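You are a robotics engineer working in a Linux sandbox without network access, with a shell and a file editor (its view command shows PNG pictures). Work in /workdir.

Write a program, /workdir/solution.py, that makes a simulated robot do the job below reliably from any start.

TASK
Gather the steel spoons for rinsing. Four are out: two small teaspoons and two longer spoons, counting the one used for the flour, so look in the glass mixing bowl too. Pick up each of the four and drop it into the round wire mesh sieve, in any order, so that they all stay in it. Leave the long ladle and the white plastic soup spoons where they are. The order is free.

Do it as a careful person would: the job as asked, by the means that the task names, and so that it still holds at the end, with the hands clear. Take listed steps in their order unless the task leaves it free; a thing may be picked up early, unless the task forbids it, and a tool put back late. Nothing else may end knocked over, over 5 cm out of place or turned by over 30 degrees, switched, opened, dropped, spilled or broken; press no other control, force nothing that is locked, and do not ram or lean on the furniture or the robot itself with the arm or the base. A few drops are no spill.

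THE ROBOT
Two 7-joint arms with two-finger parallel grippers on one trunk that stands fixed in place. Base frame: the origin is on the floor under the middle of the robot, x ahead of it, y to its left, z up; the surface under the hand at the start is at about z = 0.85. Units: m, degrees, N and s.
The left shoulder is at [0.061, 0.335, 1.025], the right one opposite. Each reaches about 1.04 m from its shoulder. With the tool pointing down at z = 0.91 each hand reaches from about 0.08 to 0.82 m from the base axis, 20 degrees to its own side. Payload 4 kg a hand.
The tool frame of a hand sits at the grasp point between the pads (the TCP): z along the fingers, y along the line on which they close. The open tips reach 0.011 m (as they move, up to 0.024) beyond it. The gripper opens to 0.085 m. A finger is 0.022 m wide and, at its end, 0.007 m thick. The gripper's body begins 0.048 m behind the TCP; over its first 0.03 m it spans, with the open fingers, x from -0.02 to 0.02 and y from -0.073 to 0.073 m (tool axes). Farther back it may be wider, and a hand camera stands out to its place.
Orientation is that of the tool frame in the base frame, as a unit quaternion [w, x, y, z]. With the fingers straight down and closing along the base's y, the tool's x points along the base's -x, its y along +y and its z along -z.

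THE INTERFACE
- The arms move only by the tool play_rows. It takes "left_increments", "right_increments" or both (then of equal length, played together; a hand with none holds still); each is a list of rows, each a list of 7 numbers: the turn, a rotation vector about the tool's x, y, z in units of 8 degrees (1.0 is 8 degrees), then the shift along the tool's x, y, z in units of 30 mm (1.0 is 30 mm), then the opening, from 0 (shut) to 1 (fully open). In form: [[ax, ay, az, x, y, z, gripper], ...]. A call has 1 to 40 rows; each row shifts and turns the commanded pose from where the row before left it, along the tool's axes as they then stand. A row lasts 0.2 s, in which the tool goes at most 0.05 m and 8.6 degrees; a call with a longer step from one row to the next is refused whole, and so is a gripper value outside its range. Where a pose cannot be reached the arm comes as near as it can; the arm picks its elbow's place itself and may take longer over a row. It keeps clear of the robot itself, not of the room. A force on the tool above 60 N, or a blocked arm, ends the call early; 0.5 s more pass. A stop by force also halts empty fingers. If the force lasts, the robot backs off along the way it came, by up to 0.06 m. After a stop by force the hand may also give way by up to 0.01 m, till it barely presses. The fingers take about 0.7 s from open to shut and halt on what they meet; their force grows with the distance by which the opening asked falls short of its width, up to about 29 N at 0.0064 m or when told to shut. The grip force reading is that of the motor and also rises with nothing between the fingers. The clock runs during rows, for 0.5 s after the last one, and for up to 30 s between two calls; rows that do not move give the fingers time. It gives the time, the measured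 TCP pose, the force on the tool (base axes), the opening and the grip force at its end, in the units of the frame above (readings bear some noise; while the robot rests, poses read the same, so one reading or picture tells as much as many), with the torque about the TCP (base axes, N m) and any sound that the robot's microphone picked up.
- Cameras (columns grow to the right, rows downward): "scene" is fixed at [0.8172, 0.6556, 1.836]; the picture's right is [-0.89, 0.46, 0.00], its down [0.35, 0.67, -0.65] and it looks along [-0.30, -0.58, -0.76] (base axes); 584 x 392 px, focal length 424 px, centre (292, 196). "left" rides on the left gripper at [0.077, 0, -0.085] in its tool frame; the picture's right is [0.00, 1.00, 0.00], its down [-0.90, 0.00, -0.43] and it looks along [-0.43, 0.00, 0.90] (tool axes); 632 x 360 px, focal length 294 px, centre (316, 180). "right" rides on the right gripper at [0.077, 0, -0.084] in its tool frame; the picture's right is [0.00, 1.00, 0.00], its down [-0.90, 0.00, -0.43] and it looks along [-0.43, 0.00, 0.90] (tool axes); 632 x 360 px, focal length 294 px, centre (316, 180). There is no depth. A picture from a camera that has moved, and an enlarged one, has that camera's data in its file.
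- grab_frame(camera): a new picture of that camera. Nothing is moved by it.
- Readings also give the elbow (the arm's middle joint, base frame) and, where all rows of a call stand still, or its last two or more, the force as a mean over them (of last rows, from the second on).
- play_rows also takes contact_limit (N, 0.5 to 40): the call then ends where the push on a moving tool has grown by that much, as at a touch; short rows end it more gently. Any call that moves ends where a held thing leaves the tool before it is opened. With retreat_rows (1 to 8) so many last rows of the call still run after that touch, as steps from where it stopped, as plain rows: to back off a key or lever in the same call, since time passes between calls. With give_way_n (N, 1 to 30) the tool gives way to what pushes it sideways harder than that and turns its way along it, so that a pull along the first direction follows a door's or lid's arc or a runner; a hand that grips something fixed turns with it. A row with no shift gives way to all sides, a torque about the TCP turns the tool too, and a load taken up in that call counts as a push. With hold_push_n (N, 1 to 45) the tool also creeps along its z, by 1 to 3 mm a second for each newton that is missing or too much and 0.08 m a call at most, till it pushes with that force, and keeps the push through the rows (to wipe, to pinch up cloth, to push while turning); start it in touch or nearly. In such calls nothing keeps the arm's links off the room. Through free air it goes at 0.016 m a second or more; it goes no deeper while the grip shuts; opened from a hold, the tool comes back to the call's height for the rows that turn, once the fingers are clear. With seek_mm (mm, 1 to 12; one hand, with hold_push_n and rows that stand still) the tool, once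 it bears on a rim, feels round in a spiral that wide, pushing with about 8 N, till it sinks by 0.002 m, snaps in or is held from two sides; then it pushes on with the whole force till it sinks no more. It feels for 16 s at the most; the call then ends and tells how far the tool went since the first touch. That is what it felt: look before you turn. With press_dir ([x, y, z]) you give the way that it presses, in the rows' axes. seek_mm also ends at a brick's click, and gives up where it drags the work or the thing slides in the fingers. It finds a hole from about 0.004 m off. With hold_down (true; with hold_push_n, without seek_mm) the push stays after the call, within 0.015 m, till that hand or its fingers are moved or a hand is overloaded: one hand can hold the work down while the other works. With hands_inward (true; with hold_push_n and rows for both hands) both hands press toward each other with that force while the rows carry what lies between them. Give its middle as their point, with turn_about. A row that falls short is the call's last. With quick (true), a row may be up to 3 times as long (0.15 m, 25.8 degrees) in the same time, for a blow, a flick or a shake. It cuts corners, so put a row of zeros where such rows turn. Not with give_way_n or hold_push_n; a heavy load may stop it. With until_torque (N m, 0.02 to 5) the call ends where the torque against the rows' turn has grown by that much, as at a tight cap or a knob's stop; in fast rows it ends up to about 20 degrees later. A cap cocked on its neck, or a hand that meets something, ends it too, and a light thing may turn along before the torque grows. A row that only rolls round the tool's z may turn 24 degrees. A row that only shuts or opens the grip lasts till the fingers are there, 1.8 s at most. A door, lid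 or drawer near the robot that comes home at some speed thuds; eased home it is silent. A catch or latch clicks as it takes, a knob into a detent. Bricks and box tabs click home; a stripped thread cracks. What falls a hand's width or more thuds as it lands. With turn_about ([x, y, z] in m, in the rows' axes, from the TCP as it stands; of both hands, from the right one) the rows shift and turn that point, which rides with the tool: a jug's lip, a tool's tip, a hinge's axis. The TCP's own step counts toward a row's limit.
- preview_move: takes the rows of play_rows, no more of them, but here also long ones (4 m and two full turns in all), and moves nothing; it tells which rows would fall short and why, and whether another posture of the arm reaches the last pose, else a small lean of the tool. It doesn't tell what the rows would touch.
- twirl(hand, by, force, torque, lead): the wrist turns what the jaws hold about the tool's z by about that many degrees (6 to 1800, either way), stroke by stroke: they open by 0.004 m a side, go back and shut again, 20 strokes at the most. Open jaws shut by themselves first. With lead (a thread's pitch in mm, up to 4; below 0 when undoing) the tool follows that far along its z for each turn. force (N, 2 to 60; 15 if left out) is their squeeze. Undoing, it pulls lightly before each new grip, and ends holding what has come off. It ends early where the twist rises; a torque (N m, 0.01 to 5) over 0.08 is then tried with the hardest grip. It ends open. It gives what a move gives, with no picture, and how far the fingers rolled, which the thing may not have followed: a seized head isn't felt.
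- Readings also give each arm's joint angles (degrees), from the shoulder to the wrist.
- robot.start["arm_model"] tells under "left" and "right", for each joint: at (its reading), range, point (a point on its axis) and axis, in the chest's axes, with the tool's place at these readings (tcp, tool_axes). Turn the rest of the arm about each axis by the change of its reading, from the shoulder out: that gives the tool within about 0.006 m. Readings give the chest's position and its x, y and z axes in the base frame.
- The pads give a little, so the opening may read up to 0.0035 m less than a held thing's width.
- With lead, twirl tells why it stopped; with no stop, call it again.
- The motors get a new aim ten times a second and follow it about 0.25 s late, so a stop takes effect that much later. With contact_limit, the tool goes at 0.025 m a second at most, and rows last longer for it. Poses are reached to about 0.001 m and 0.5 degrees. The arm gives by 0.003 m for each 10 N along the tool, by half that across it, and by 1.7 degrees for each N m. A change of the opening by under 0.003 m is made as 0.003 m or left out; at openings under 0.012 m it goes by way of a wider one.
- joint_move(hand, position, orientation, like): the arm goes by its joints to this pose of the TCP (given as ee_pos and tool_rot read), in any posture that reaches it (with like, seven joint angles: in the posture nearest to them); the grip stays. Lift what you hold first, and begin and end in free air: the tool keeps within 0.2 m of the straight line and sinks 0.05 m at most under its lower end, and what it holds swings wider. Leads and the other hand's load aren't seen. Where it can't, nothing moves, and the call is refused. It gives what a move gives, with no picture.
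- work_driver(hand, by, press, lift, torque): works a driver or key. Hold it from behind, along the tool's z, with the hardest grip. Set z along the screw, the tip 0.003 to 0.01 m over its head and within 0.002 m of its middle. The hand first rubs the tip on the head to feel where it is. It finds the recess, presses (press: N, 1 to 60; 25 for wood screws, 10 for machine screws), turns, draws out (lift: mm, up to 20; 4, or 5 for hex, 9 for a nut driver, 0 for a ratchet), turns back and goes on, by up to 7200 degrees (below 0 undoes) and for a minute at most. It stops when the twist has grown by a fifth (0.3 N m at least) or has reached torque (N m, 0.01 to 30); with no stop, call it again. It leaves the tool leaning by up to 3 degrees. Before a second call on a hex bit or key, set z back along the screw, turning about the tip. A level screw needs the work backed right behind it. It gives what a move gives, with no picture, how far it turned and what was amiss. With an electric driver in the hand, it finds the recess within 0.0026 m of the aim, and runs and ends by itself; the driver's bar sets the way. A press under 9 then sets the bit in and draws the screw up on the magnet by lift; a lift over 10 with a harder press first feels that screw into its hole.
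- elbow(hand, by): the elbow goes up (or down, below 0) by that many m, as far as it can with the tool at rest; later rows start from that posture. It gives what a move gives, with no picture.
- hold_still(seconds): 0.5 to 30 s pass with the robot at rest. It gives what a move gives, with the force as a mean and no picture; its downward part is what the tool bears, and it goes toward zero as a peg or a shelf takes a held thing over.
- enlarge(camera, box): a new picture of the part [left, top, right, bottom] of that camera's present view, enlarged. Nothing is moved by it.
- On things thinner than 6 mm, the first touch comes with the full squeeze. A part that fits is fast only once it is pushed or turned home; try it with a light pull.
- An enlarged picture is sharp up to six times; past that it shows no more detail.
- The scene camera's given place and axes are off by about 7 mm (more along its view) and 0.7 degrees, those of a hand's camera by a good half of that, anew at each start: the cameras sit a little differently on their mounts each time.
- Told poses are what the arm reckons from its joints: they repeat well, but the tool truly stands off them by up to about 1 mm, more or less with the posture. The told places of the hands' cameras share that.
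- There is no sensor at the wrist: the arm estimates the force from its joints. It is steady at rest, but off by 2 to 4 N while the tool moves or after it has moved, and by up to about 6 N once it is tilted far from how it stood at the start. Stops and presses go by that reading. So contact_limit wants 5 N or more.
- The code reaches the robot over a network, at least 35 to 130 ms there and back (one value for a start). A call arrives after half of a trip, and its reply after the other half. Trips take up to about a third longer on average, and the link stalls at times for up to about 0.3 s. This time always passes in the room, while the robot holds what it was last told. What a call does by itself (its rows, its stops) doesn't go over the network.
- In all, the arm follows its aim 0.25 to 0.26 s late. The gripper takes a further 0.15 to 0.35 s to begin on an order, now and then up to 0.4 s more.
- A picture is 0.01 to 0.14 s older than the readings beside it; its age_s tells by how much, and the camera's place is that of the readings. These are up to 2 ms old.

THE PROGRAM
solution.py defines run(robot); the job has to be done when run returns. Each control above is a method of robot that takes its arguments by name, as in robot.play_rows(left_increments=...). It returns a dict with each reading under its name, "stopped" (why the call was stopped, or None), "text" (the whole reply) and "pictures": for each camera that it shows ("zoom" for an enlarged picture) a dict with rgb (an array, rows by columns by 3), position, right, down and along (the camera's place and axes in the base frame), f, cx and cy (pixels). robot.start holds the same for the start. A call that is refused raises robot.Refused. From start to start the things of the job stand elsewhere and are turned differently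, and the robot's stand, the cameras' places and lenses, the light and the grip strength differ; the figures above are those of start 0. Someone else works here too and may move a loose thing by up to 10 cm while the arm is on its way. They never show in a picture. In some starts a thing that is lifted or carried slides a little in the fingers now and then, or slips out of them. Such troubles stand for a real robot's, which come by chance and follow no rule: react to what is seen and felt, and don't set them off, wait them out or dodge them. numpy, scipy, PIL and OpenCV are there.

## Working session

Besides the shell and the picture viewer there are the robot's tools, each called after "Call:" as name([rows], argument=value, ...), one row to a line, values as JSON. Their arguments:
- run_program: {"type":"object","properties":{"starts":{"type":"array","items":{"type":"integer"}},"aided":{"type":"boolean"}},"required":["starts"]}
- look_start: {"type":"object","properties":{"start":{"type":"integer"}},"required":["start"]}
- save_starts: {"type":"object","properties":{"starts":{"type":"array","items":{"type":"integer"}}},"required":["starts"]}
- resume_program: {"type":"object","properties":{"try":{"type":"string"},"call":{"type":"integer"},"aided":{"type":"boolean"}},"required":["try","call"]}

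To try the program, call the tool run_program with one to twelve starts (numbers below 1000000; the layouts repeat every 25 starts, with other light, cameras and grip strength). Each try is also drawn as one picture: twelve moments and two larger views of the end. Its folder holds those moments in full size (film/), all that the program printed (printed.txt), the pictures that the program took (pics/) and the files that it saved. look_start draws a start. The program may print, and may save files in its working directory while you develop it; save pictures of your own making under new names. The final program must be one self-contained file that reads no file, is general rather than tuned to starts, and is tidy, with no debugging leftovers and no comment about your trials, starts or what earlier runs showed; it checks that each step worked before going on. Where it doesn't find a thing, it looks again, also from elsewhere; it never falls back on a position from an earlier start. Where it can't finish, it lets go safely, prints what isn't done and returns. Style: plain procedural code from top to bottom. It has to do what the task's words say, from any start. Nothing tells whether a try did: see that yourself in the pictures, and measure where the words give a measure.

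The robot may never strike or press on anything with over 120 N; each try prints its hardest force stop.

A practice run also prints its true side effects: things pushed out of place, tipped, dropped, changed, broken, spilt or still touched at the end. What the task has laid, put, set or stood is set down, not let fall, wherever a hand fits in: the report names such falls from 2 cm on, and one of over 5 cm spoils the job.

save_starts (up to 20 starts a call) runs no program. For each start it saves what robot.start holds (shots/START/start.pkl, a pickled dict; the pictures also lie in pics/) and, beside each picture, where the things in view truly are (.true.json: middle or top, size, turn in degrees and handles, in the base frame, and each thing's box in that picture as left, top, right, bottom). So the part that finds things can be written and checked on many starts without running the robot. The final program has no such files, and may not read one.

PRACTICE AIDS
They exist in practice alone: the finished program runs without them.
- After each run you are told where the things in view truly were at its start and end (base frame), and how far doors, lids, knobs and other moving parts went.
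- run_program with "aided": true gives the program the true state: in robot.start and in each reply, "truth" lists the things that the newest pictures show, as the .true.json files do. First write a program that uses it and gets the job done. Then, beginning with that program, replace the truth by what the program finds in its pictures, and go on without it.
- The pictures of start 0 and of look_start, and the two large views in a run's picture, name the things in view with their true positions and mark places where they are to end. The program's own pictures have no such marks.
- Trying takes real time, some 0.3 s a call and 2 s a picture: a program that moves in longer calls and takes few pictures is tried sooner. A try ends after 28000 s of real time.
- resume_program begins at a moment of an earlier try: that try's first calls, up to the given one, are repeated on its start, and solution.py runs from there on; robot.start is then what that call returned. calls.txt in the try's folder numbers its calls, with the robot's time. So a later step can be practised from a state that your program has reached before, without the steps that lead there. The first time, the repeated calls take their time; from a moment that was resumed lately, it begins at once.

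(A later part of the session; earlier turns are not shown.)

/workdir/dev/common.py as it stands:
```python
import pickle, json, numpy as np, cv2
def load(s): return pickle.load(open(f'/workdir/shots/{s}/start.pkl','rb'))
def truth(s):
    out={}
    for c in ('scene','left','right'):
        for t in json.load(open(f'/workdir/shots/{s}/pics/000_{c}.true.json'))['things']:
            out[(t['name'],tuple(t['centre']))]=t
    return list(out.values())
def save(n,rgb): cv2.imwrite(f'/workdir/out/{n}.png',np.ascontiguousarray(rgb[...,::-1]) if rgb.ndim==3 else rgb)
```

View /workdir/out/sc0.png

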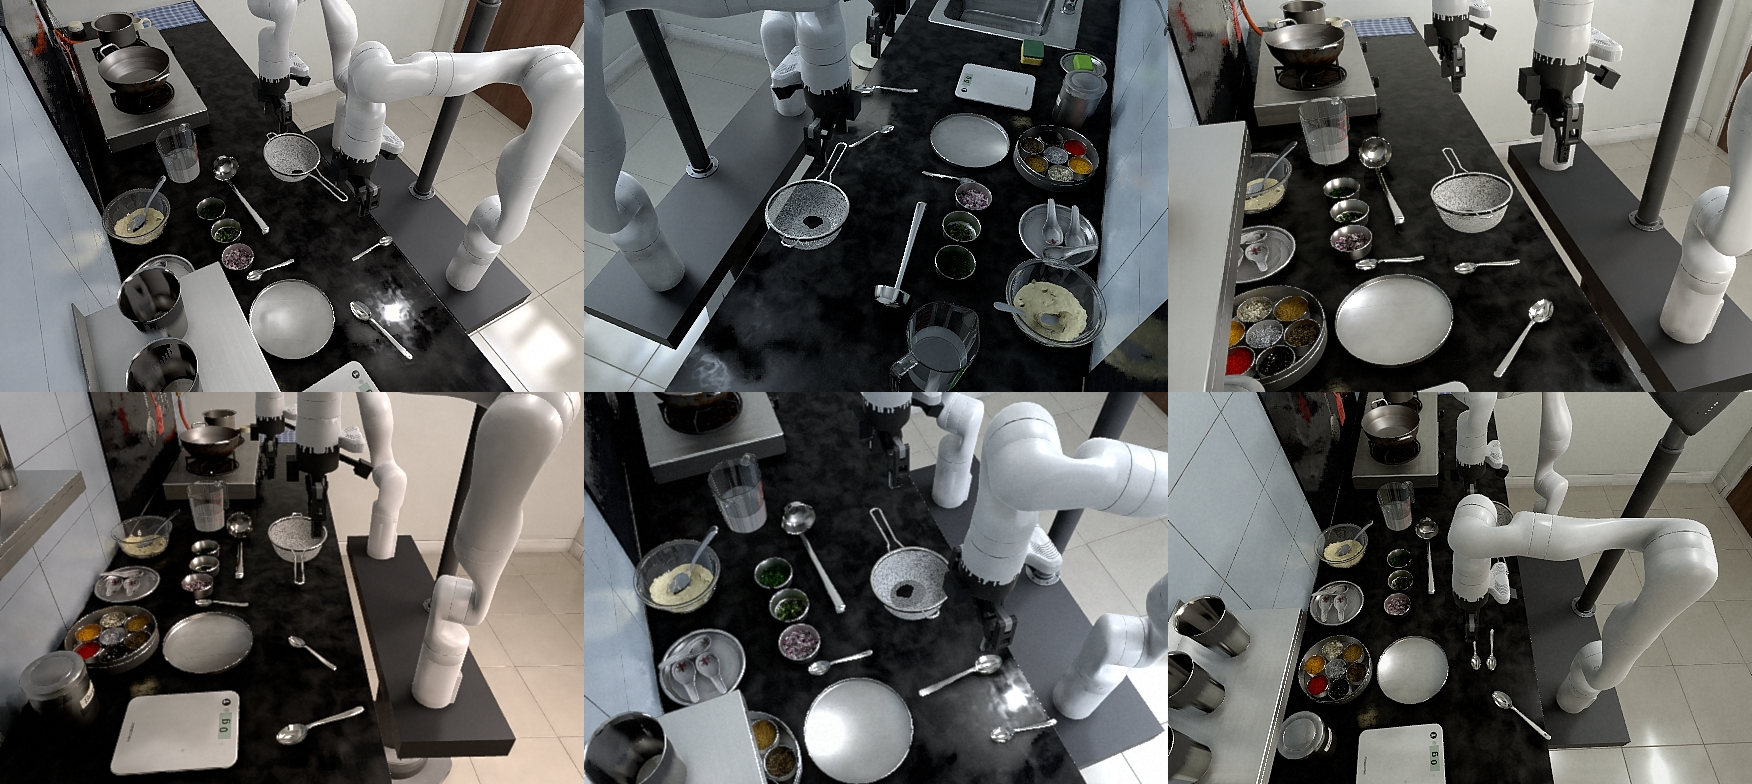

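```bash
cd /workdir; python3 -c "
import sys; sys.path.insert(0,'dev')
from common import *
seen=set()
for s in range(40):
    for t in truth(s):
        if t['name'] not in seen:
            seen.add(t['name']); print(s,t)
for k in range(0,24,6):
  for c in ('left','right'):
    ims=[load(s)['pictures'][c]['rgb'] for s in range(k,k+6)]
    save(f'{c}{k}',np.vstack([np.hstack(ims[:3]),np.hstack(ims[3:])]))
"
```

```text
0 {'name': 'teaspoon', 'centre': [0.297, 0.18, 0.857], 'size': [0.14, 0.029, 0.014], 'yaw': -177.0, 'tilt': 0, 'foot_top_z': [0.85, 0.864], 'handles': [[0.316, 0.181, 0.857]], 'box': [591, 0, 618, 51]}
0 {'name': 'sieve', 'centre': [0.34, -0.139, 0.896], 'size': [0.347, 0.17, 0.093], 'yaw': 106.0, 'tilt': 0, 'foot_top_z': [0.85, 0.943], 'handles': [[0.311, -0.035, 0.911]], 'box': [125, 0, 430, 138]}
0 {'name': 'spoon', 'centre': [0.416, 0.386, 0.859], 'size': [0.189, 0.039, 0.018], 'yaw': -74.0, 'tilt': 0, 'foot_top_z': [0.85, 0.868], 'handles': [[0.409, 0.411, 0.858]]}
0 {'name': 'steel tablespoon', 'centre': [0.818, -0.217, 0.905], 'size': [0.19, 0.046, 0.057], 'yaw': -152.0, 'tilt': 20, 'foot_top_z': [0.845, 0.965], 'box': [229, 345, 295, 357]}
0 {'name': 'ladle', 'centre': [0.55, -0.15, 0.894], 'size': [0.309, 0.082, 0.087], 'yaw': -86.0, 'tilt': 0, 'foot_top_z': [0.85, 0.937], 'handles': [[0.547, -0.094, 0.867]], 'box': [181, 178, 419, 245]}
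0 {'name': 'chopped coriander bowl', 'centre': [0.655, -0.14, 0.868], 'size': [0.084, 0.084, 0.037], 'yaw': -90.0, 'tilt': 0, 'foot_top_z': [0.85, 0.887], 'box': [285, 231, 342, 286]}
0 {'name': 'chopped green chilli bowl', 'centre': [0.645, -0.045, 0.868], 'size': [0.084, 0.084, 0.037], 'yaw': -90.0, 'tilt': 0, 'foot_top_z': [0.85, 0.887], 'box': [350, 226, 408, 281]}
0 {'name': 'spice box lid', 'centre': [0.595, 0.26, 0.857], 'size': [0.21, 0.21, 0.014], 'yaw': -90.0, 'tilt': 0, 'foot_top_z': [0.85, 0.864], 'box': [509, 152, 632, 277]}
0 {'name': 'measuring jug', 'centre': [0.665, -0.365, 0.922], 'size': [0.173, 0.12, 0.145], 'yaw': -125.0, 'tilt': 0, 'foot_top_z': [0.85, 0.995], 'handles': [[0.619, -0.431, 0.93]], 'box': [52, 232, 212, 360]}
0 {'name': 'chopped onion bowl', 'centre': [0.65, 0.05, 0.868], 'size': [0.084, 0.084, 0.037], 'yaw': -90.0, 'tilt': 0, 'foot_top_z': [0.85, 0.887], 'box': [422, 229, 472, 271]}
0 {'name': 'kitchen scale tare button', 'centre': [0.532, 0.451, 0.869], 'handles': [[0.532, 0.451, 0.871]], 'moves': 'slides', 'axis': [0.0, 0.0, -1.0], 'now': -0.0, 'shut_open': [0.0, 0.002]}
5 {'name': 'kitchen scale', 'centre': [0.565, 0.51, 0.859], 'size': [0.17, 0.22, 0.018], 'yaw': -87.0, 'tilt': 0, 'foot_top_z': [0.85, 0.868], 'box': [618, 251, 632, 286]}
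5 {'name': 'cumin seed cup', 'centre': [0.703, 0.274, 0.868], 'size': [0.06, 0.06, 0.028], 'yaw': -90.0, 'tilt': 0, 'foot_top_z': [0.854, 0.882], 'box': [514, 293, 547, 314]}
5 {'name': 'coriander powder cup', 'centre': [0.722, 0.213, 0.868], 'size': [0.06, 0.06, 0.028], 'yaw': -90.0, 'tilt': 0, 'foot_top_z': [0.854, 0.882]}
7 {'name': 'glass mixing bowl', 'centre': [0.802, -0.181, 0.89], 'size': [0.184, 0.184, 0.081], 'yaw': -90.0, 'tilt': 0, 'foot_top_z': [0.85, 0.931], 'box': [235, 293, 353, 360]}
14 {'name': 'top brown cabinet drawer', 'centre': [0.521, 0.3, 0.728], 'handles': [[0.231, 0.3, 0.747]], 'moves': 'slides', 'axis': [-1.0, 0.0, 0.0], 'now': 0.0, 'shut_open': [0.0, 0.575]}
```

View /workdir/out/sc6.png

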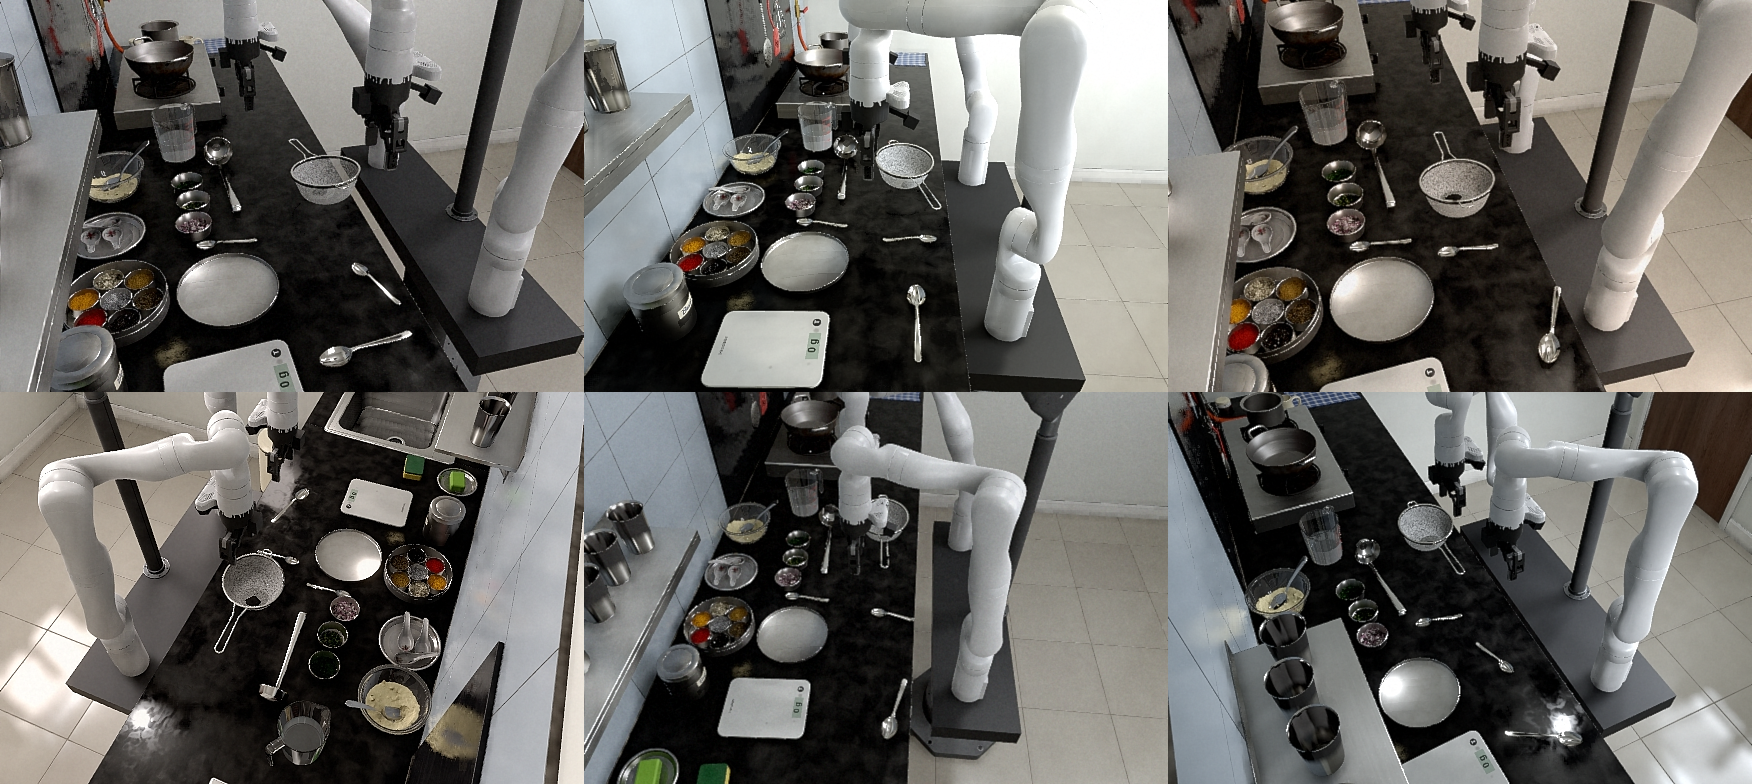

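View /workdir/out/left0.png

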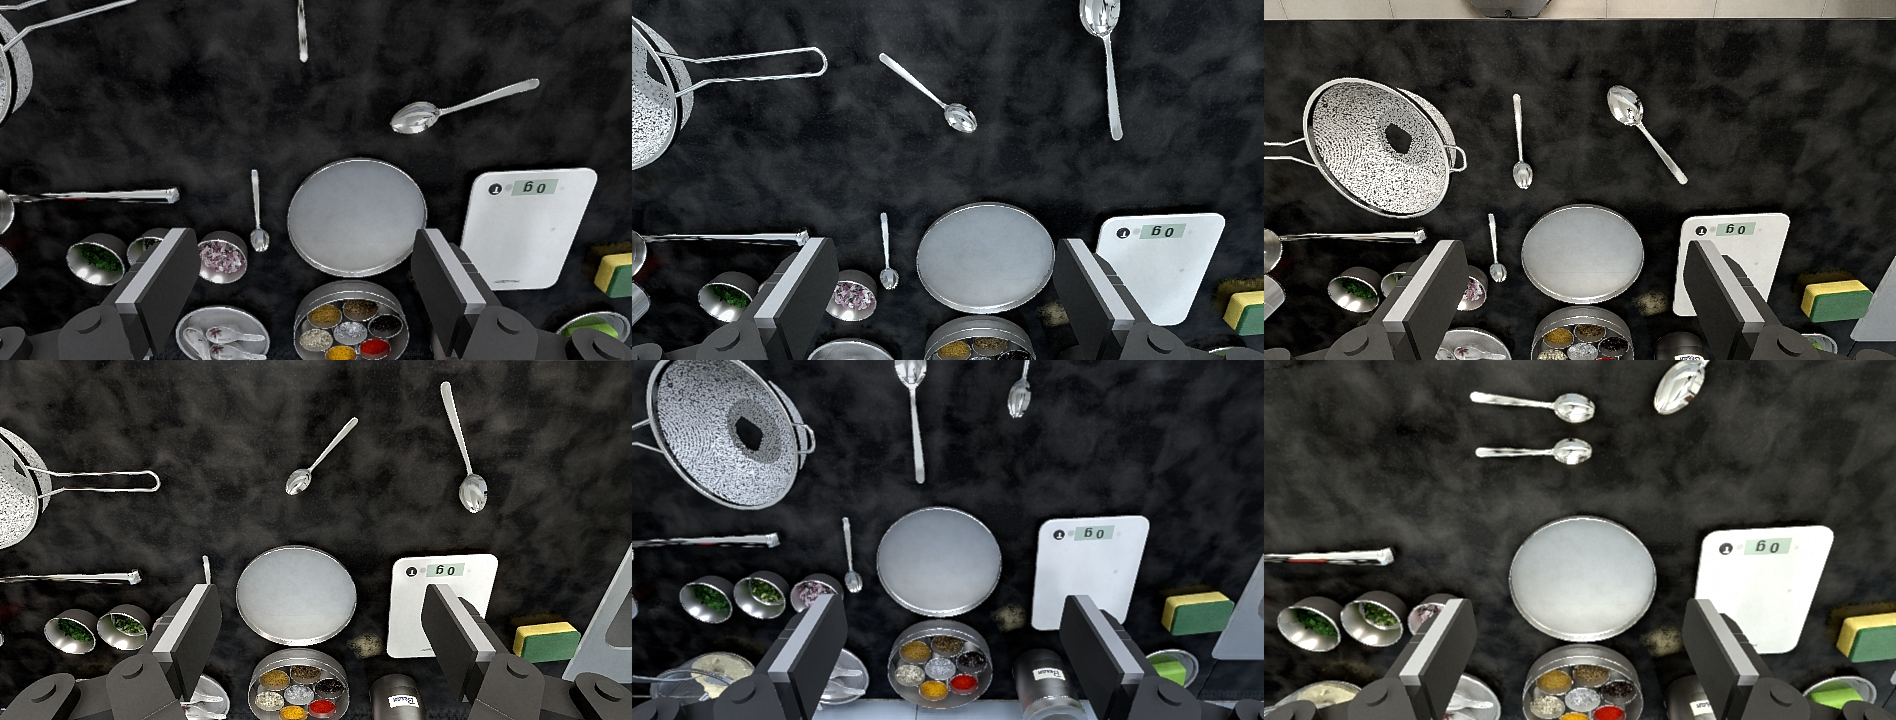

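```bash
cd /workdir; cat >> dev/common.py <<'E'
def ray(p,u,v):
    d=np.array(p['along'])+np.array(p['right'])*(u-p['cx'])/p['f']+np.array(p['down'])*(v-p['cy'])/p['f']
    return np.array(p['position']),d/np.linalg.norm(d)
def tri(rays):
    A=np.zeros((3,3));b=np.zeros(3)
    for o,d in rays:
        M=np.eye(3)-np.outer(d,d);A+=M;b+=M@o
    x=np.linalg.solve(A,b)
    return x,[float(np.linalg.norm(np.cross(x-o,d))) for o,d in rays]
E
python3 -c "
import sys; sys.path.insert(0,'dev')
from common import *
R=[]
for s,uv in ((7,(108,95)),(10,(114,139)),(6,(101,112)),(0,(220,264)),(2,(77,121)),(8,(74,152))):
    lad=[t for t in truth(s) if t['name']=='ladle'][0]['centre']
    o,d=ray(load(s)['pictures']['scene'],*uv); R.append((o-np.array([lad[0]-.55,lad[1]+.15,0]),d))
print(tri(R))
im=load(2)['pictures']['scene']['rgb'][0:200,230:480]
im2=load(6)['pictures']['scene']['rgb'][0:200,200:450]
save('z',cv2.resize(np.hstack([im,im2]),None,fx=3,fy=3,interpolation=cv2.INTER_CUBIC))
"
```

```text
(array([0.75484739, 0.31045971, 1.29433065]), [0.009274860323802881, 0.012062669882959428, 0.009509815829675054, 0.002094108488978257, 0.007803622927241735, 0.010685953713398706])
```

View /workdir/out/z.png

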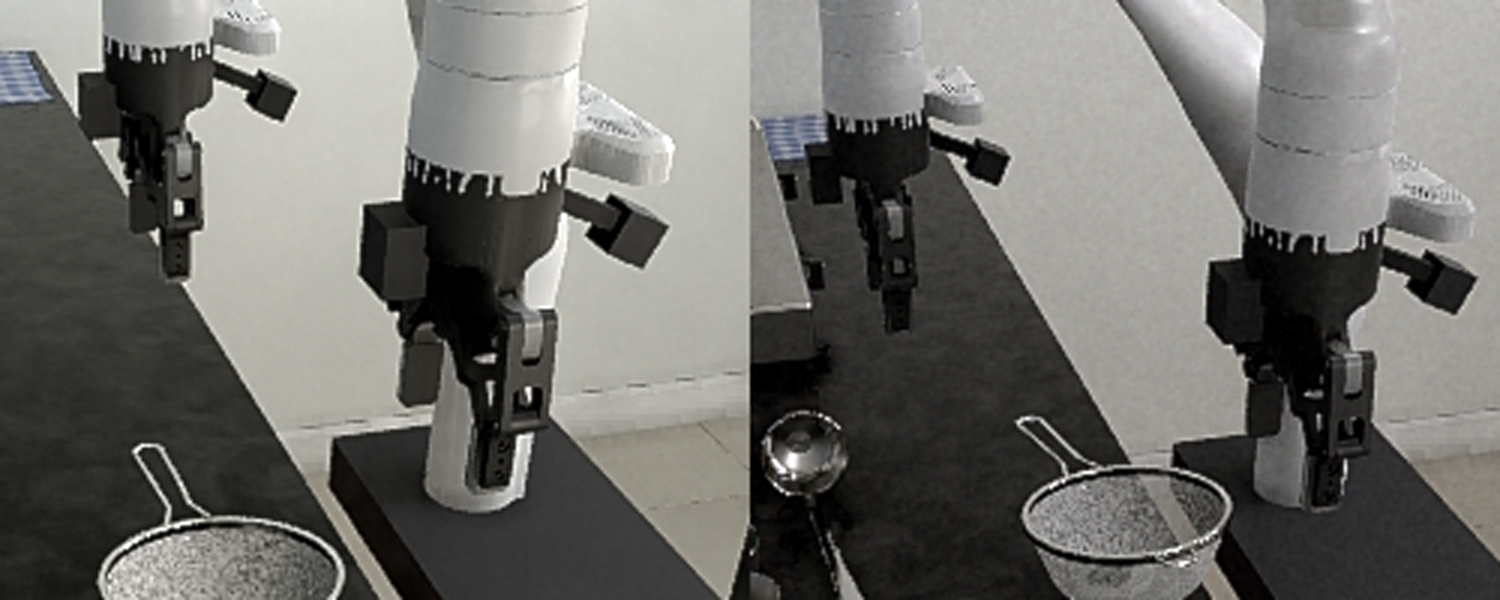

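```bash
cd /workdir; cat > dev/lib0.py <<'E'
import numpy as np, cv2, pickle
from scipy.spatial.transform import Rotation as Rot
S={}
def note(r):
    S['r']=r
    if 'truth' in r and r['truth']: S['truth']=r['truth']
    return r
def pose(h):
    r=S['r']; w,x,y,z=r[h+'_tool_rot']
    return np.array(r[h+'_ee_pos']),Rot.from_quat([x,y,z,w]).as_matrix()
def down(yaw,tilt=0.0):
    """tool x (camera side) toward yaw; tilt>0 points the fingers toward the camera side"""
    return (Rot.from_euler('z',yaw,degrees=True)*Rot.from_euler('y',-tilt,degrees=True)).as_matrix()@np.diag([1.,-1,-1])
def rows_to(p0,R0,p1,R1,g,step=0.04,turn=8.0):
    rv=Rot.from_matrix(R0.T@R1).as_rotvec()
    n=int(max(1,np.ceil(np.linalg.norm(p1-p0)/step),np.ceil(np.degrees(np.linalg.norm(rv))/turn)))
    out=[];R=R0
    for i in range(n):
        out.append([*(np.degrees(rv)/n/8),*(R.T@(p1-p0)/n/0.03),g]); R=R@Rot.from_rotvec(rv/n).as_matrix()
    return [[float(v) for v in r] for r in out]
def go(robot,h,p,R,g=1.0,step=0.04,**k):
    rows=rows_to(*pose(h),np.array(p,float),R,g,step)
    for i in range(0,len(rows),40):
        r=note(robot.play_rows(**{h+'_increments':rows[i:i+40]},**k))
    q,Q=pose(h)
    print(h,'to',np.round(p,3),'err',np.round((q-p)*1000,1),round(np.degrees(Rot.from_matrix(Q.T@R).magnitude()),2),r['stopped'],r[h+'_joint angles'],r[h+'_contact_force'],r[h+'_gripper_width'],r[h+'_grasp_force'],list(r.get('pictures',{})),r['clock'])
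    return r
E
cat dev/lib0.py > solution.py; cat >> solution.py <<'E'
def run(robot):
    note(robot.start)
    print(robot.start.keys())
    T={t['name']:t for t in robot.start['truth']}
    print(list(T))
    r=go(robot,'left',[0.4,0.3,1.2],down(180)); print(r['text']); print(r.keys())
    for y in (150,-150):
        r=robot.preview_move(left_increments=[[0,0,y/8,0,0,0,1]]); print({k:v for k,v in r.items() if k!='pictures'})
    r=go(robot,'right',[0.4,-0.2,1.2],down(180))
    r=go(robot,'right',[0.4,-0.2,1.2],down(180,-20))
    r=note(robot.grab_frame(camera='right')); print(r.keys(), r['text'])
    r=go(robot,'right',[0.6,-0.22,1.12],down(180,-10))
    r=robot.grab_frame(camera='right')
    r=robot.enlarge(camera='right',box=[208,60,424,240]); print(r['text'],{k:(v if k!='rgb' else v.shape) for k,v in r['pictures']['zoom'].items()})
    r=go(robot,'right',[0.68,-0.22,1.07],down(180,-10))
    r=robot.grab_frame(camera='right')
    r=robot.enlarge(camera='right',box=[158,60,474,240])
    r=go(robot,'right',[0.68,-0.32,1.07],down(180,-10))
    r=robot.grab_frame(camera='right')
    r=robot.enlarge(camera='right',box=[258,60,574,240])
    r=go(robot,'right',[0.68,-0.12,1.07],down(180,-10))
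    r=robot.grab_frame(camera='right')
    r=robot.enlarge(camera='right',box=[58,60,374,240])
    r=go(robot,'right',[0.36,-0.2,1.10],down(180,20))
    r=robot.grab_frame(camera='right')
    r=robot.enlarge(camera='right',box=[158,60,474,240])
    r=go(robot,'right',[0.2,-0.2,1.0],down(180,-20))
    r=robot.grab_frame(camera='right')
    r=go(robot,'right',[0.3,-0.4,1.15],down(180,0))
    t=T['spoon']; c=np.array(t['centre'])
    for y in (150,106): r=go(robot,'left',[c[0],c[1],1.0],down(y))
    r=robot.grab_frame(camera='left')
    r=robot.enlarge(camera='left',box=[158,0,474,300])
E
```

```text
(no output)
```

Call:
run_program(starts=[0], aided=true)

```text
start 0: the program crashed; ended at 4 s after 6 calls; force stops 0; side effects: none; picture: runs/003_start0/film.png
truly, at the start (base frame, m): teaspoon middle [0.297, 0.18, 0.857], turned -177.0 degrees; sieve middle [0.34, -0.139, 0.896], turned 106.0 degrees; teaspoon middle [0.58, 0.11, 0.857], turned 0.0 degrees; spoon middle [0.416, 0.386, 0.859], turned -74.0 degrees; steel tablespoon middle [0.818, -0.217, 0.905], turned -152.0 degrees; ladle middle [0.55, -0.15, 0.894], turned -86.0 degrees; chopped coriander bowl middle [0.655, -0.14, 0.868], turned -90.0 degrees; chopped green chilli bowl middle [0.645, -0.045, 0.868], turned -90.0 degrees; spice box lid middle [0.595, 0.26, 0.857], turned -90.0 degrees; measuring jug middle [0.665, -0.365, 0.922], turned -125.0 degrees; chopped onion bowl middle [0.65, 0.05, 0.868], turned -90.0 degrees; kitchen scale tare button middle [0.532, 0.451, 0.869], slid to -0.0 (shut 0.0, open 0.002)
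truly, at the end (base frame, m): teaspoon middle [0.297, 0.18, 0.857], turned -177.0 degrees; sieve middle [0.34, -0.139, 0.896], turned 106.0 degrees; teaspoon middle [0.58, 0.11, 0.857], turned 0.0 degrees; spoon middle [0.416, 0.386, 0.859], turned -74.0 degrees; steel tablespoon middle [0.818, -0.217, 0.905], turned -152.0 degrees; ladle middle [0.55, -0.15, 0.894], turned -86.0 degrees; kitchen scale tare button middle [0.532, 0.451, 0.869], slid to -0.0 (shut 0.0, open 0.002); spice box lid middle [0.595, 0.26, 0.857], turned -90.0 degrees; measuring jug middle [0.665, -0.365, 0.922], turned -125.0 degrees; chopped coriander bowl middle [0.655, -0.14, 0.868], turned -90.0 degrees; chopped green chilli bowl middle [0.645, -0.045, 0.868], turned -90.0 degrees
truly, parts that move: kitchen scale tare button slides from 0 (shut) to 2 (open) mm: -0 at the start, -0 to -0 on the way, -0 at the end
.0, 'tilt': 0, 'foot_top_z': [0.85, 0.864], 'handles': [[0.561, 0.11, 0.857]]}, {'name': 'spoon', 'centre': [0.416, 0.386, 0.859], 'size': [0.189, 0.039, 0.018], 'yaw': -74.0, 'tilt': 0, 'foot_top_z': [0.85, 0.868], 'handles': [[0.409, 0.411, 0.858]]}, {'name': 'steel tablespoon', 'centre': [0.818, -0.217, 0.905], 'size': [0.19, 0.046, 0.057], 'yaw': -152.0, 'tilt': 20, 'foot_top_z': [0.845, 0.965]}, {'name': 'ladle', 'centre': [0.55, -0.15, 0.894], 'size': [0.309, 0.082, 0.087], 'yaw': -86.0, 'tilt': 0, 'foot_top_z': [0.85, 0.937], 'handles': [[0.547, -0.094, 0.867]]}, {'name': 'chopped coriander bowl', 'centre': [0.655, -0.14, 0.868], 'size': [0.084, 0.084, 0.037], 'yaw': -90.0, 'tilt': 0, 'foot_top_z': [0.85, 0.887]}, {'name': 'chopped green chilli bowl', 'centre': [0.645, -0.045, 0.868], 'size': [0.084, 0.084, 0.037], 'yaw': -90.0, 'tilt': 0, 'foot_top_z': [0.85, 0.887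]}, {'name': 'measuring jug', 'centre': [0.665, -0.365, 0.922], 'size': [0.173, 0.12, 0.145], 'yaw': -125.0, 'tilt': 0, 'foot_top_z': [0.85, 0.995], 'handles': [[0.619, -0.431, 0.93]]}, {'name': 'kitchen scale tare button', 'centre': [0.532, 0.451, 0.869], 'handles': [[0.532, 0.451, 0.871]], 'moves': 'slides', 'axis': [0.0, 0.0, -1.0], 'now': -0.0, 'shut_open': [0.0, 0.002]}, {'name': 'chopped onion bowl', 'centre': [0.65, 0.05, 0.868], 'size': [0.084, 0.084, 0.037], 'yaw': -90.0, 'tilt': 0, 'foot_top_z': [0.85, 0.887]}, {'name': 'spice box lid', 'centre': [0.595, 0.26, 0.857], 'size': [0.21, 0.21, 0.014], 'yaw': -90.0, 'tilt': 0, 'foot_top_z': [0.85, 0.864]}]}
right to [ 0.4 -0.2  1.2] err [ 0.3 -0.1  0.5] 0.2 None [-0.4, 9.2, -26.7, 69.0, 4.2, 102.5, 154.9] [0.9, -0.6, -1.1] 0.0853 0.0 [] 3.1
right to [ 0.4 -0.2  1.2] err [-0.6  0.2 -0.7] 0.14 None [-1.9, -5.9, -26.2, 86.6, 5.7, 80.6, 155.4] [0.1, -0.7, -1.4] 0.0853 0.1 [] 4.3
dict_keys(['stopped', 'text', 'taken', 'truth', 'pictures']) taken
Traceback (most recent call last):
  File "solution.py", line 39, in run
    r=go(robot,'right',[0.6,-0.22,1.12],down(180,-10))
  File "solution.py", line 22, in go
    rows=rows_to(*pose(h),np.array(p,float),R,g,step)
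                  ~~~~^^^
  File "solution.py", line 9, in pose
    r=S['r']; w,x,y,z=r[h+'_tool_rot']
                      ~^^^^^^^^^^^^^^^
KeyError: 'right_tool_rot'
```

```bash
cd /workdir; cut -c1-700 runs/003_start0/printed.txt | head -40; sed -i "s/r=note(robot.grab_frame(camera='right')); print(r.keys(), r\['text'\])/r=robot.grab_frame(camera='right')/; s/; print({k:v for k,v in r.items() if k!='pictures'})/; print(r['text'])/; s/; print(r\['text'\]); print(r.keys())//" solution.py
```

```text
dict_keys(['stopped', 'text', 'clock', 'left_ee_pos', 'left_tool_rot', 'left_contact_force', 'left_moment', 'left_gripper_width', 'left_grasp_force', 'left_joint angles', 'left_elbow', 'right_ee_pos', 'right_tool_rot', 'right_contact_force', 'right_moment', 'right_gripper_width', 'right_grasp_force', 'right_joint angles', 'right_elbow', 'chest position', 'chest axes', 'truth', 'pictures', 'arm_model'])
['teaspoon', 'sieve', 'spoon', 'steel tablespoon', 'ladle', 'chopped coriander bowl', 'chopped green chilli bowl', 'spice box lid', 'measuring jug', 'chopped onion bowl', 'kitchen scale tare button']
left to [0.4 0.3 1.2] err [ 0.4 -0.1 -0.6] 0.0 None [-4.2, 5.0, -10.3, 73.1, 0.9, 101.9, 174.1] [-0.8, -1.4, 3.9] 0.0853 0.0 [] 1.9
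clock: 1.9
left_ee_pos: [0.4004, 0.2999, 1.1994]
left_tool_rot: [0.0, 0.0, 1.0, 0.0]
left_contact_force: [-0.8, -1.4, 3.9]
left_moment: [0.24, -0.13, -0.02]
left_gripper_width: 0.0853
left_grasp_force: 0.0
left_joint angles: [-4.2, 5.0, -10.3, 73.1, 0.9, 101.9, 174.1]
left_elbow: [0.095, 0.3378, 1.4441]
right_ee_pos: [0.4369, -0.1435, 1.1338]
right_tool_rot: [0.0, 0.0, 1.0, -0.001]
right_contact_force: [-0.8, 0.3, -0.9]
right_moment: [-0.04, -0.31, -0.02]
right_gripper_width: 0.0853
right_grasp_force: 0.0
right_joint angles: [6.9, 16.8, -27.9, 72.5, 7.9, 92.6, 146.5]
right_elbow: [0.179, -0.3221, 1.4281]
left joints allow a turn about the tool's z of: [0.0, -350.0]
chest position: [-0.0001, 0.0001, 1.0249]
chest axes: [[1.0, 0.0, 0.0], [0.0, 1.0, 0.0], [0.0, 0.0, 1.0]]
dict_keys(['stopped', 'text', 'clock', 'left_ee_pos', 'left_tool_rot', 'left_contact_force', 'left_moment', 'left_gripper_width', 'left_grasp_force', 'left_joint angles', 'left_elbow', 'right_ee_pos', 'right_tool_rot', 'right_contact_force', 'right_moment', 'right_gripper_width', 'right_grasp_force', 'right_joint angles', 'right_elbow', "left joints allow a turn about the tool's z of", 'chest position', 'chest axes', 'truth', 'pictures'])
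{'stopped': None, 'text': 'left hand would fall short: row 1 (row 1: joint 6, 7 at its end (1 is at the shoulder); short by 0.001 m and 103.0 degrees; another posture of the arm reaches the last pose)', 'left hand would fall short': 'row 1 (row 1: joint 6, 7 at its end (1 is at the shoulder); short by 0.001 m and 103.0 degrees; another posture of the arm reaches the last pose)', 'truth': [{'name': 'teaspoon', 'centre': [0.297, 0.18, 0.857], 'size': [0.14, 0.029, 0.014], 'yaw': -177.0, 'tilt': 0, 'foot_top_z': [0.85, 0.864], 'handles': [[0.316, 0.181, 0.857]]}, {'name': 'sieve', 'centre': [0.34, -0.139, 0.896], 'size': [0.347, 0.17, 0.093], 'yaw': 106.0, 'tilt': 0, 'foot_top_z': [0.85, 0.943]
{'stopped': None, 'text': 'every row is in reach', 'every row is in reach': '', 'truth': [{'name': 'teaspoon', 'centre': [0.297, 0.18, 0.857], 'size': [0.14, 0.029, 0.014], 'yaw': -177.0, 'tilt': 0, 'foot_top_z': [0.85, 0.864], 'handles': [[0.316, 0.181, 0.857]]}, {'name': 'sieve', 'centre': [0.34, -0.139, 0.896], 'size': [0.347, 0.17, 0.093], 'yaw': 106.0, 'tilt': 0, 'foot_top_z': [0.85, 0.943], 'handles': [[0.311, -0.035, 0.911]]}, {'name': 'teaspoon', 'centre': [0.58, 0.11, 0.857], 'size': [0.14, 0.029, 0.014], 'yaw': 0.0, 'tilt': 0, 'foot_top_z': [0.85, 0.864], 'handles': [[0.561, 0.11, 0.857]]}, {'name': 'spoon', 'centre': [0.416, 0.386, 0.859], 'size': [0.189, 0.039, 0.018], 'yaw': -74
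right to [ 0.4 -0.2  1.2] err [ 0.3 -0.1  0.5] 0.2 None [-0.4, 9.2, -26.7, 69.0, 4.2, 102.5, 154.9] [0.9, -0.6, -1.1] 0.0853 0.0 [] 3.1
right to [ 0.4 -0.2  1.2] err [-0.6  0.2 -0.7] 0.14 None [-1.9, -5.9, -26.2, 86.6, 5.7, 80.6, 155.4] [0.1, -0.7, -1.4] 0.0853 0.1 [] 4.3
dict_keys(['stopped', 'text', 'taken', 'truth', 'pictures']) taken
Traceback (most recent call last):
  File "solution.py", line 39, in run
    r=go(robot,'right',[0.6,-0.22,1.12],down(180,-10))
  File "solution.py", line 22, in go
    rows=rows_to(*pose(h),np.array(p,float),R,g,step)
                  ~~~~^^^
  File "solution.py", line 9, in pose
```

Call:
run_program(starts=[0], aided=true)

```text
start 0: the program ran to its end; ended at 25 s after 28 calls; force stops 0; side effects: none; picture: runs/004_start0/film.png
truly, at the start (base frame, m): teaspoon middle [0.297, 0.18, 0.857], turned -177.0 degrees; sieve middle [0.34, -0.139, 0.896], turned 106.0 degrees; teaspoon middle [0.58, 0.11, 0.857], turned 0.0 degrees; spoon middle [0.416, 0.386, 0.859], turned -74.0 degrees; steel tablespoon middle [0.818, -0.217, 0.905], turned -152.0 degrees; ladle middle [0.55, -0.15, 0.894], turned -86.0 degrees; chopped coriander bowl middle [0.655, -0.14, 0.868], turned -90.0 degrees; chopped green chilli bowl middle [0.645, -0.045, 0.868], turned -90.0 degrees; spice box lid middle [0.595, 0.26, 0.857], turned -90.0 degrees; measuring jug middle [0.665, -0.365, 0.922], turned -125.0 degrees; chopped onion bowl middle [0.65, 0.05, 0.868], turned -90.0 degrees; kitchen scale tare button middle [0.532, 0.451, 0.869], slid to -0.0 (shut 0.0, open 0.002)
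truly, at the end (base frame, m): teaspoon middle [0.297, 0.18, 0.857], turned -177.0 degrees; sieve middle [0.34, -0.139, 0.896], turned 106.0 degrees; teaspoon middle [0.58, 0.11, 0.857], turned 0.0 degrees; spoon middle [0.416, 0.386, 0.859], turned -74.0 degrees; steel tablespoon middle [0.818, -0.217, 0.905], turned -152.0 degrees; kitchen scale tare button middle [0.532, 0.451, 0.869], slid to -0.0 (shut 0.0, open 0.002); spice box lid middle [0.595, 0.26, 0.857], turned -90.0 degrees; kitchen scale middle [0.615, 0.51, 0.859], turned -87.0 degrees; ladle middle [0.55, -0.15, 0.894], turned -86.0 degrees; chopped onion bowl middle [0.65, 0.05, 0.868], turned -90.0 degrees; big burner knob middle [0.506, -0.69, 0.906], turned to 0.0 degrees (shut 0.0, open 170.0); measuring jug middle [0.665, -0.365, 0.922], turned -125.0 degrees; round spice box middle [0.815, 0.26, 0.872], turned -90.0 degrees
truly, parts that move: kitchen scale tare button slides from 0 (shut) to 2 (open) mm: -0 at the start, -0 to -0 on the way, -0 at the end; big burner knob turns from 0 (shut) to 170 (open) degrees: 0 at the start, 0 to 0 on the way, 0 at the end; top brown cabinet drawer slides from 0 (shut) to 575 (open) mm: 0 at the start, 0 to 0 on the way, 0 at the end; second brown cabinet drawer slides from 0 (shut) to 575 (open) mm: 0 at the start, 0 to 0 on the way, 0 at the end
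 'right_grasp_force', 'right_joint angles', 'right_elbow', 'chest position', 'chest axes', 'truth', 'pictures', 'arm_model'])
['teaspoon', 'sieve', 'spoon', 'steel tablespoon', 'ladle', 'chopped coriander bowl', 'chopped green chilli bowl', 'spice box lid', 'measuring jug', 'chopped onion bowl', 'kitchen scale tare button']
left to [0.4 0.3 1.2] err [ 0.4 -0.1 -0.6] 0.0 None [-4.2, 5.0, -10.3, 73.1, 0.9, 101.9, 174.1] [-0.8, -1.4, 3.9] 0.0853 0.0 [] 1.9
left hand would fall short: row 1 (row 1: joint 6, 7 at its end (1 is at the shoulder); short by 0.001 m and 103.0 degrees; another posture of the arm reaches the last pose)
every row is in reach
right to [ 0.4 -0.2  1.2] err [-0.4 -0.2  0.4] 0.26 None [-0.4, 9.1, -26.7, 69.2, 4.2, 102.4, 154.9] [0.6, -0.8, -0.9] 0.0853 0.0 [] 3.1
right to [ 0.4 -0.2  1.2] err [ 0.5 -0.3 -0.2] 0.22 None [-2.1, -5.7, -26.1, 86.3, 5.5, 80.7, 155.7] [0.8, -0.8, -1.6] 0.0853 0.1 [] 4.3
right to [ 0.6  -0.22  1.12] err [ 0.4  1.2 -1.1] 0.29 None [0.7, 28.1, -23.2, 59.1, 14.5, 85.5, 159.6] [-0.1, -1.2, -0.2] 0.0853 0.0 [] 6.1
2.00 times; it has an f, cx and cy of its own {'position': array([ 0.5103, -0.2191,  1.1885]), 'right': array([-0.0028,  1.    , -0.0047]), 'down': array([0.8145, 0.0051, 0.5801]), 'along': array([ 0.5802, -0.0022, -0.8145]), 'f': 587.6, 'cx': 316.0, 'cy': 240.0, 'age_s': 0.043, 'rgb': (360, 632, 3)}
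right to [ 0.68 -0.22  1.07] err [-0.8  0.1  0.9] 0.17 None [2.5, 40.4, -21.8, 46.6, 17.0, 85.6, 161.9] [0.0, 0.8, -0.3] 0.0853 0.4 [] 7.3
right to [ 0.68 -0.32  1.07] err [ 0.3  0.1 -0.9] 0.1 None [-8.6, 38.7, -22.9, 50.3, 15.6, 83.2, 171.2] [-0.9, -1.4, -1.0] 0.0853 0.1 [] 9.3
right to [ 0.68 -0.12  1.07] err [ 0.7 -1.8  1.7] 0.15 None [13.7, 45.6, -21.1, 36.2, 19.5, 90.7, 154.2] [-0.1, 0.3, -0.3] 0.0853 0.2 [] 11.7
right to [ 0.36 -0.2   1.1 ] err [-0.4  1.5 -0.8] 0.19 None [-1.3, 17.8, -27.0, 80.8, -0.5, 101.1, 154.1] [1.5, 0.5, -0.1] 0.0853 0.1 [] 14.9
right to [ 0.2 -0.2  1. ] err [0.3 1.  0.7] 0.27 None [2.4, -32.9, -35.3, 133.9, -7.8, 57.2, 147.3] [1.0, 0.4, 1.0] 0.0853 0.0 [] 16.5
right to [ 0.3  -0.4   1.15] err [-0.3  0.1 -1.2] 0.41 None [52.8, -17.9, 47.9, 96.5, 13.2, 95.9, 175.2] [-0.3, -0.3, -1.4] 0.0853 0.0 [] 19.5
left to [0.416 0.386 1.   ] err [-0.7  0.5  0.1] 0.02 None [-64.0, 38.7, -90.6, 102.7, 39.3, 80.6, 175.5] [0.1, -2.2, 2.4] 0.0853 0.1 [] 23.0
left to [0.416 0.386 1.   ] err [-1.3 -0.9 -0.6] 11.49 None [-49.0, 72.2, -125.4, 103.6, 61.6, 117.5, 175.2] [-0.6, 0.5, 2.2] 0.0853 0.0 [] 24.5
```

```bash
cd /workdir; ls runs/004_start0 runs/004_start0/pics; cat runs/004_start0/calls.txt | cut -c1-150 | head -12; cat >> dev/common.py <<'E'
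import glob, os
def pic(path):
    p=json.load(open(path[:-4]+'.json')); p={k:(np.array(v) if isinstance(v,list) else v) for k,v in p.items()}
    p['rgb']=cv2.imread(path)[...,::-1].copy(); p['name']=path; return p
def pics(run,pat='*'): return [pic(f) for f in sorted(glob.glob(f'/workdir/runs/{run}*/pics/{pat}.png'))]
def sheet(name,ims,cols=3,size=(632,360)):
    out=[]
    for im in ims:
        if isinstance(im,dict):
            lab=os.path.basename(im.get('name','')); im=im['rgb']
        else: lab=''
        if im.ndim==2: im=np.dstack([im]*3)
        k=min(size[0]/im.shape[1],size[1]/im.shape[0])
        if abs(k-1)>1e-3: im=cv2.resize(im,(int(im.shape[1]*k),int(im.shape[0]*k)),interpolation=cv2.INTER_AREA)
        c=np.zeros((size[1],size[0],3),np.uint8); c[:im.shape[0],:im.shape[1]]=im
        cv2.putText(c,lab,(3,12),0,0.45,(255,255,0),1); out.append(c)
    while len(out)%cols: out.append(out[0]*0)
    save(name,np.vstack([np.hstack(out[i:i+cols]) for i in range(0,len(out),cols)]))
E
python3 -c "
import sys; sys.path.insert(0,'dev')
from common import *
P=[p for p in pics('004') if '000_' not in p['name']]
sheet('a',P[1:13])
"
```

```text
runs/004_start0:
calls.txt
film
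film.png
pics
printed.txt
solution.py

runs/004_start0/pics:
000_left.json
000_left.png
000_right.json
000_right.png
000_scene.json
000_scene.png
006_right.json
006_right.png
009_right.json
009_right.png
010_zoom.json
010_zoom.png
012_right.json
012_right.png
013_zoom.json
013_zoom.png
015_right.json
015_right.png
016_zoom.json
016_zoom.png
019_right.json
019_right.png
020_zoom.json
020_zoom.png
022_right.json
022_right.png
023_zoom.json
023_zoom.png
025_right.json
025_right.png
031_left.json
031_left.png
032_zoom.json
032_zoom.png
1 1.9 s play_rows
2 1.9 s preview_move
3 2.0 s preview_move
4 3.1 s play_rows
5 4.3 s play_rows
6 4.3 s grab_frame
7 6.1 s play_rows
8 6.1 s grab_frame
9 6.1 s enlarge
10 7.3 s play_rows
11 7.3 s grab_frame
12 7.4 s enlarge
```

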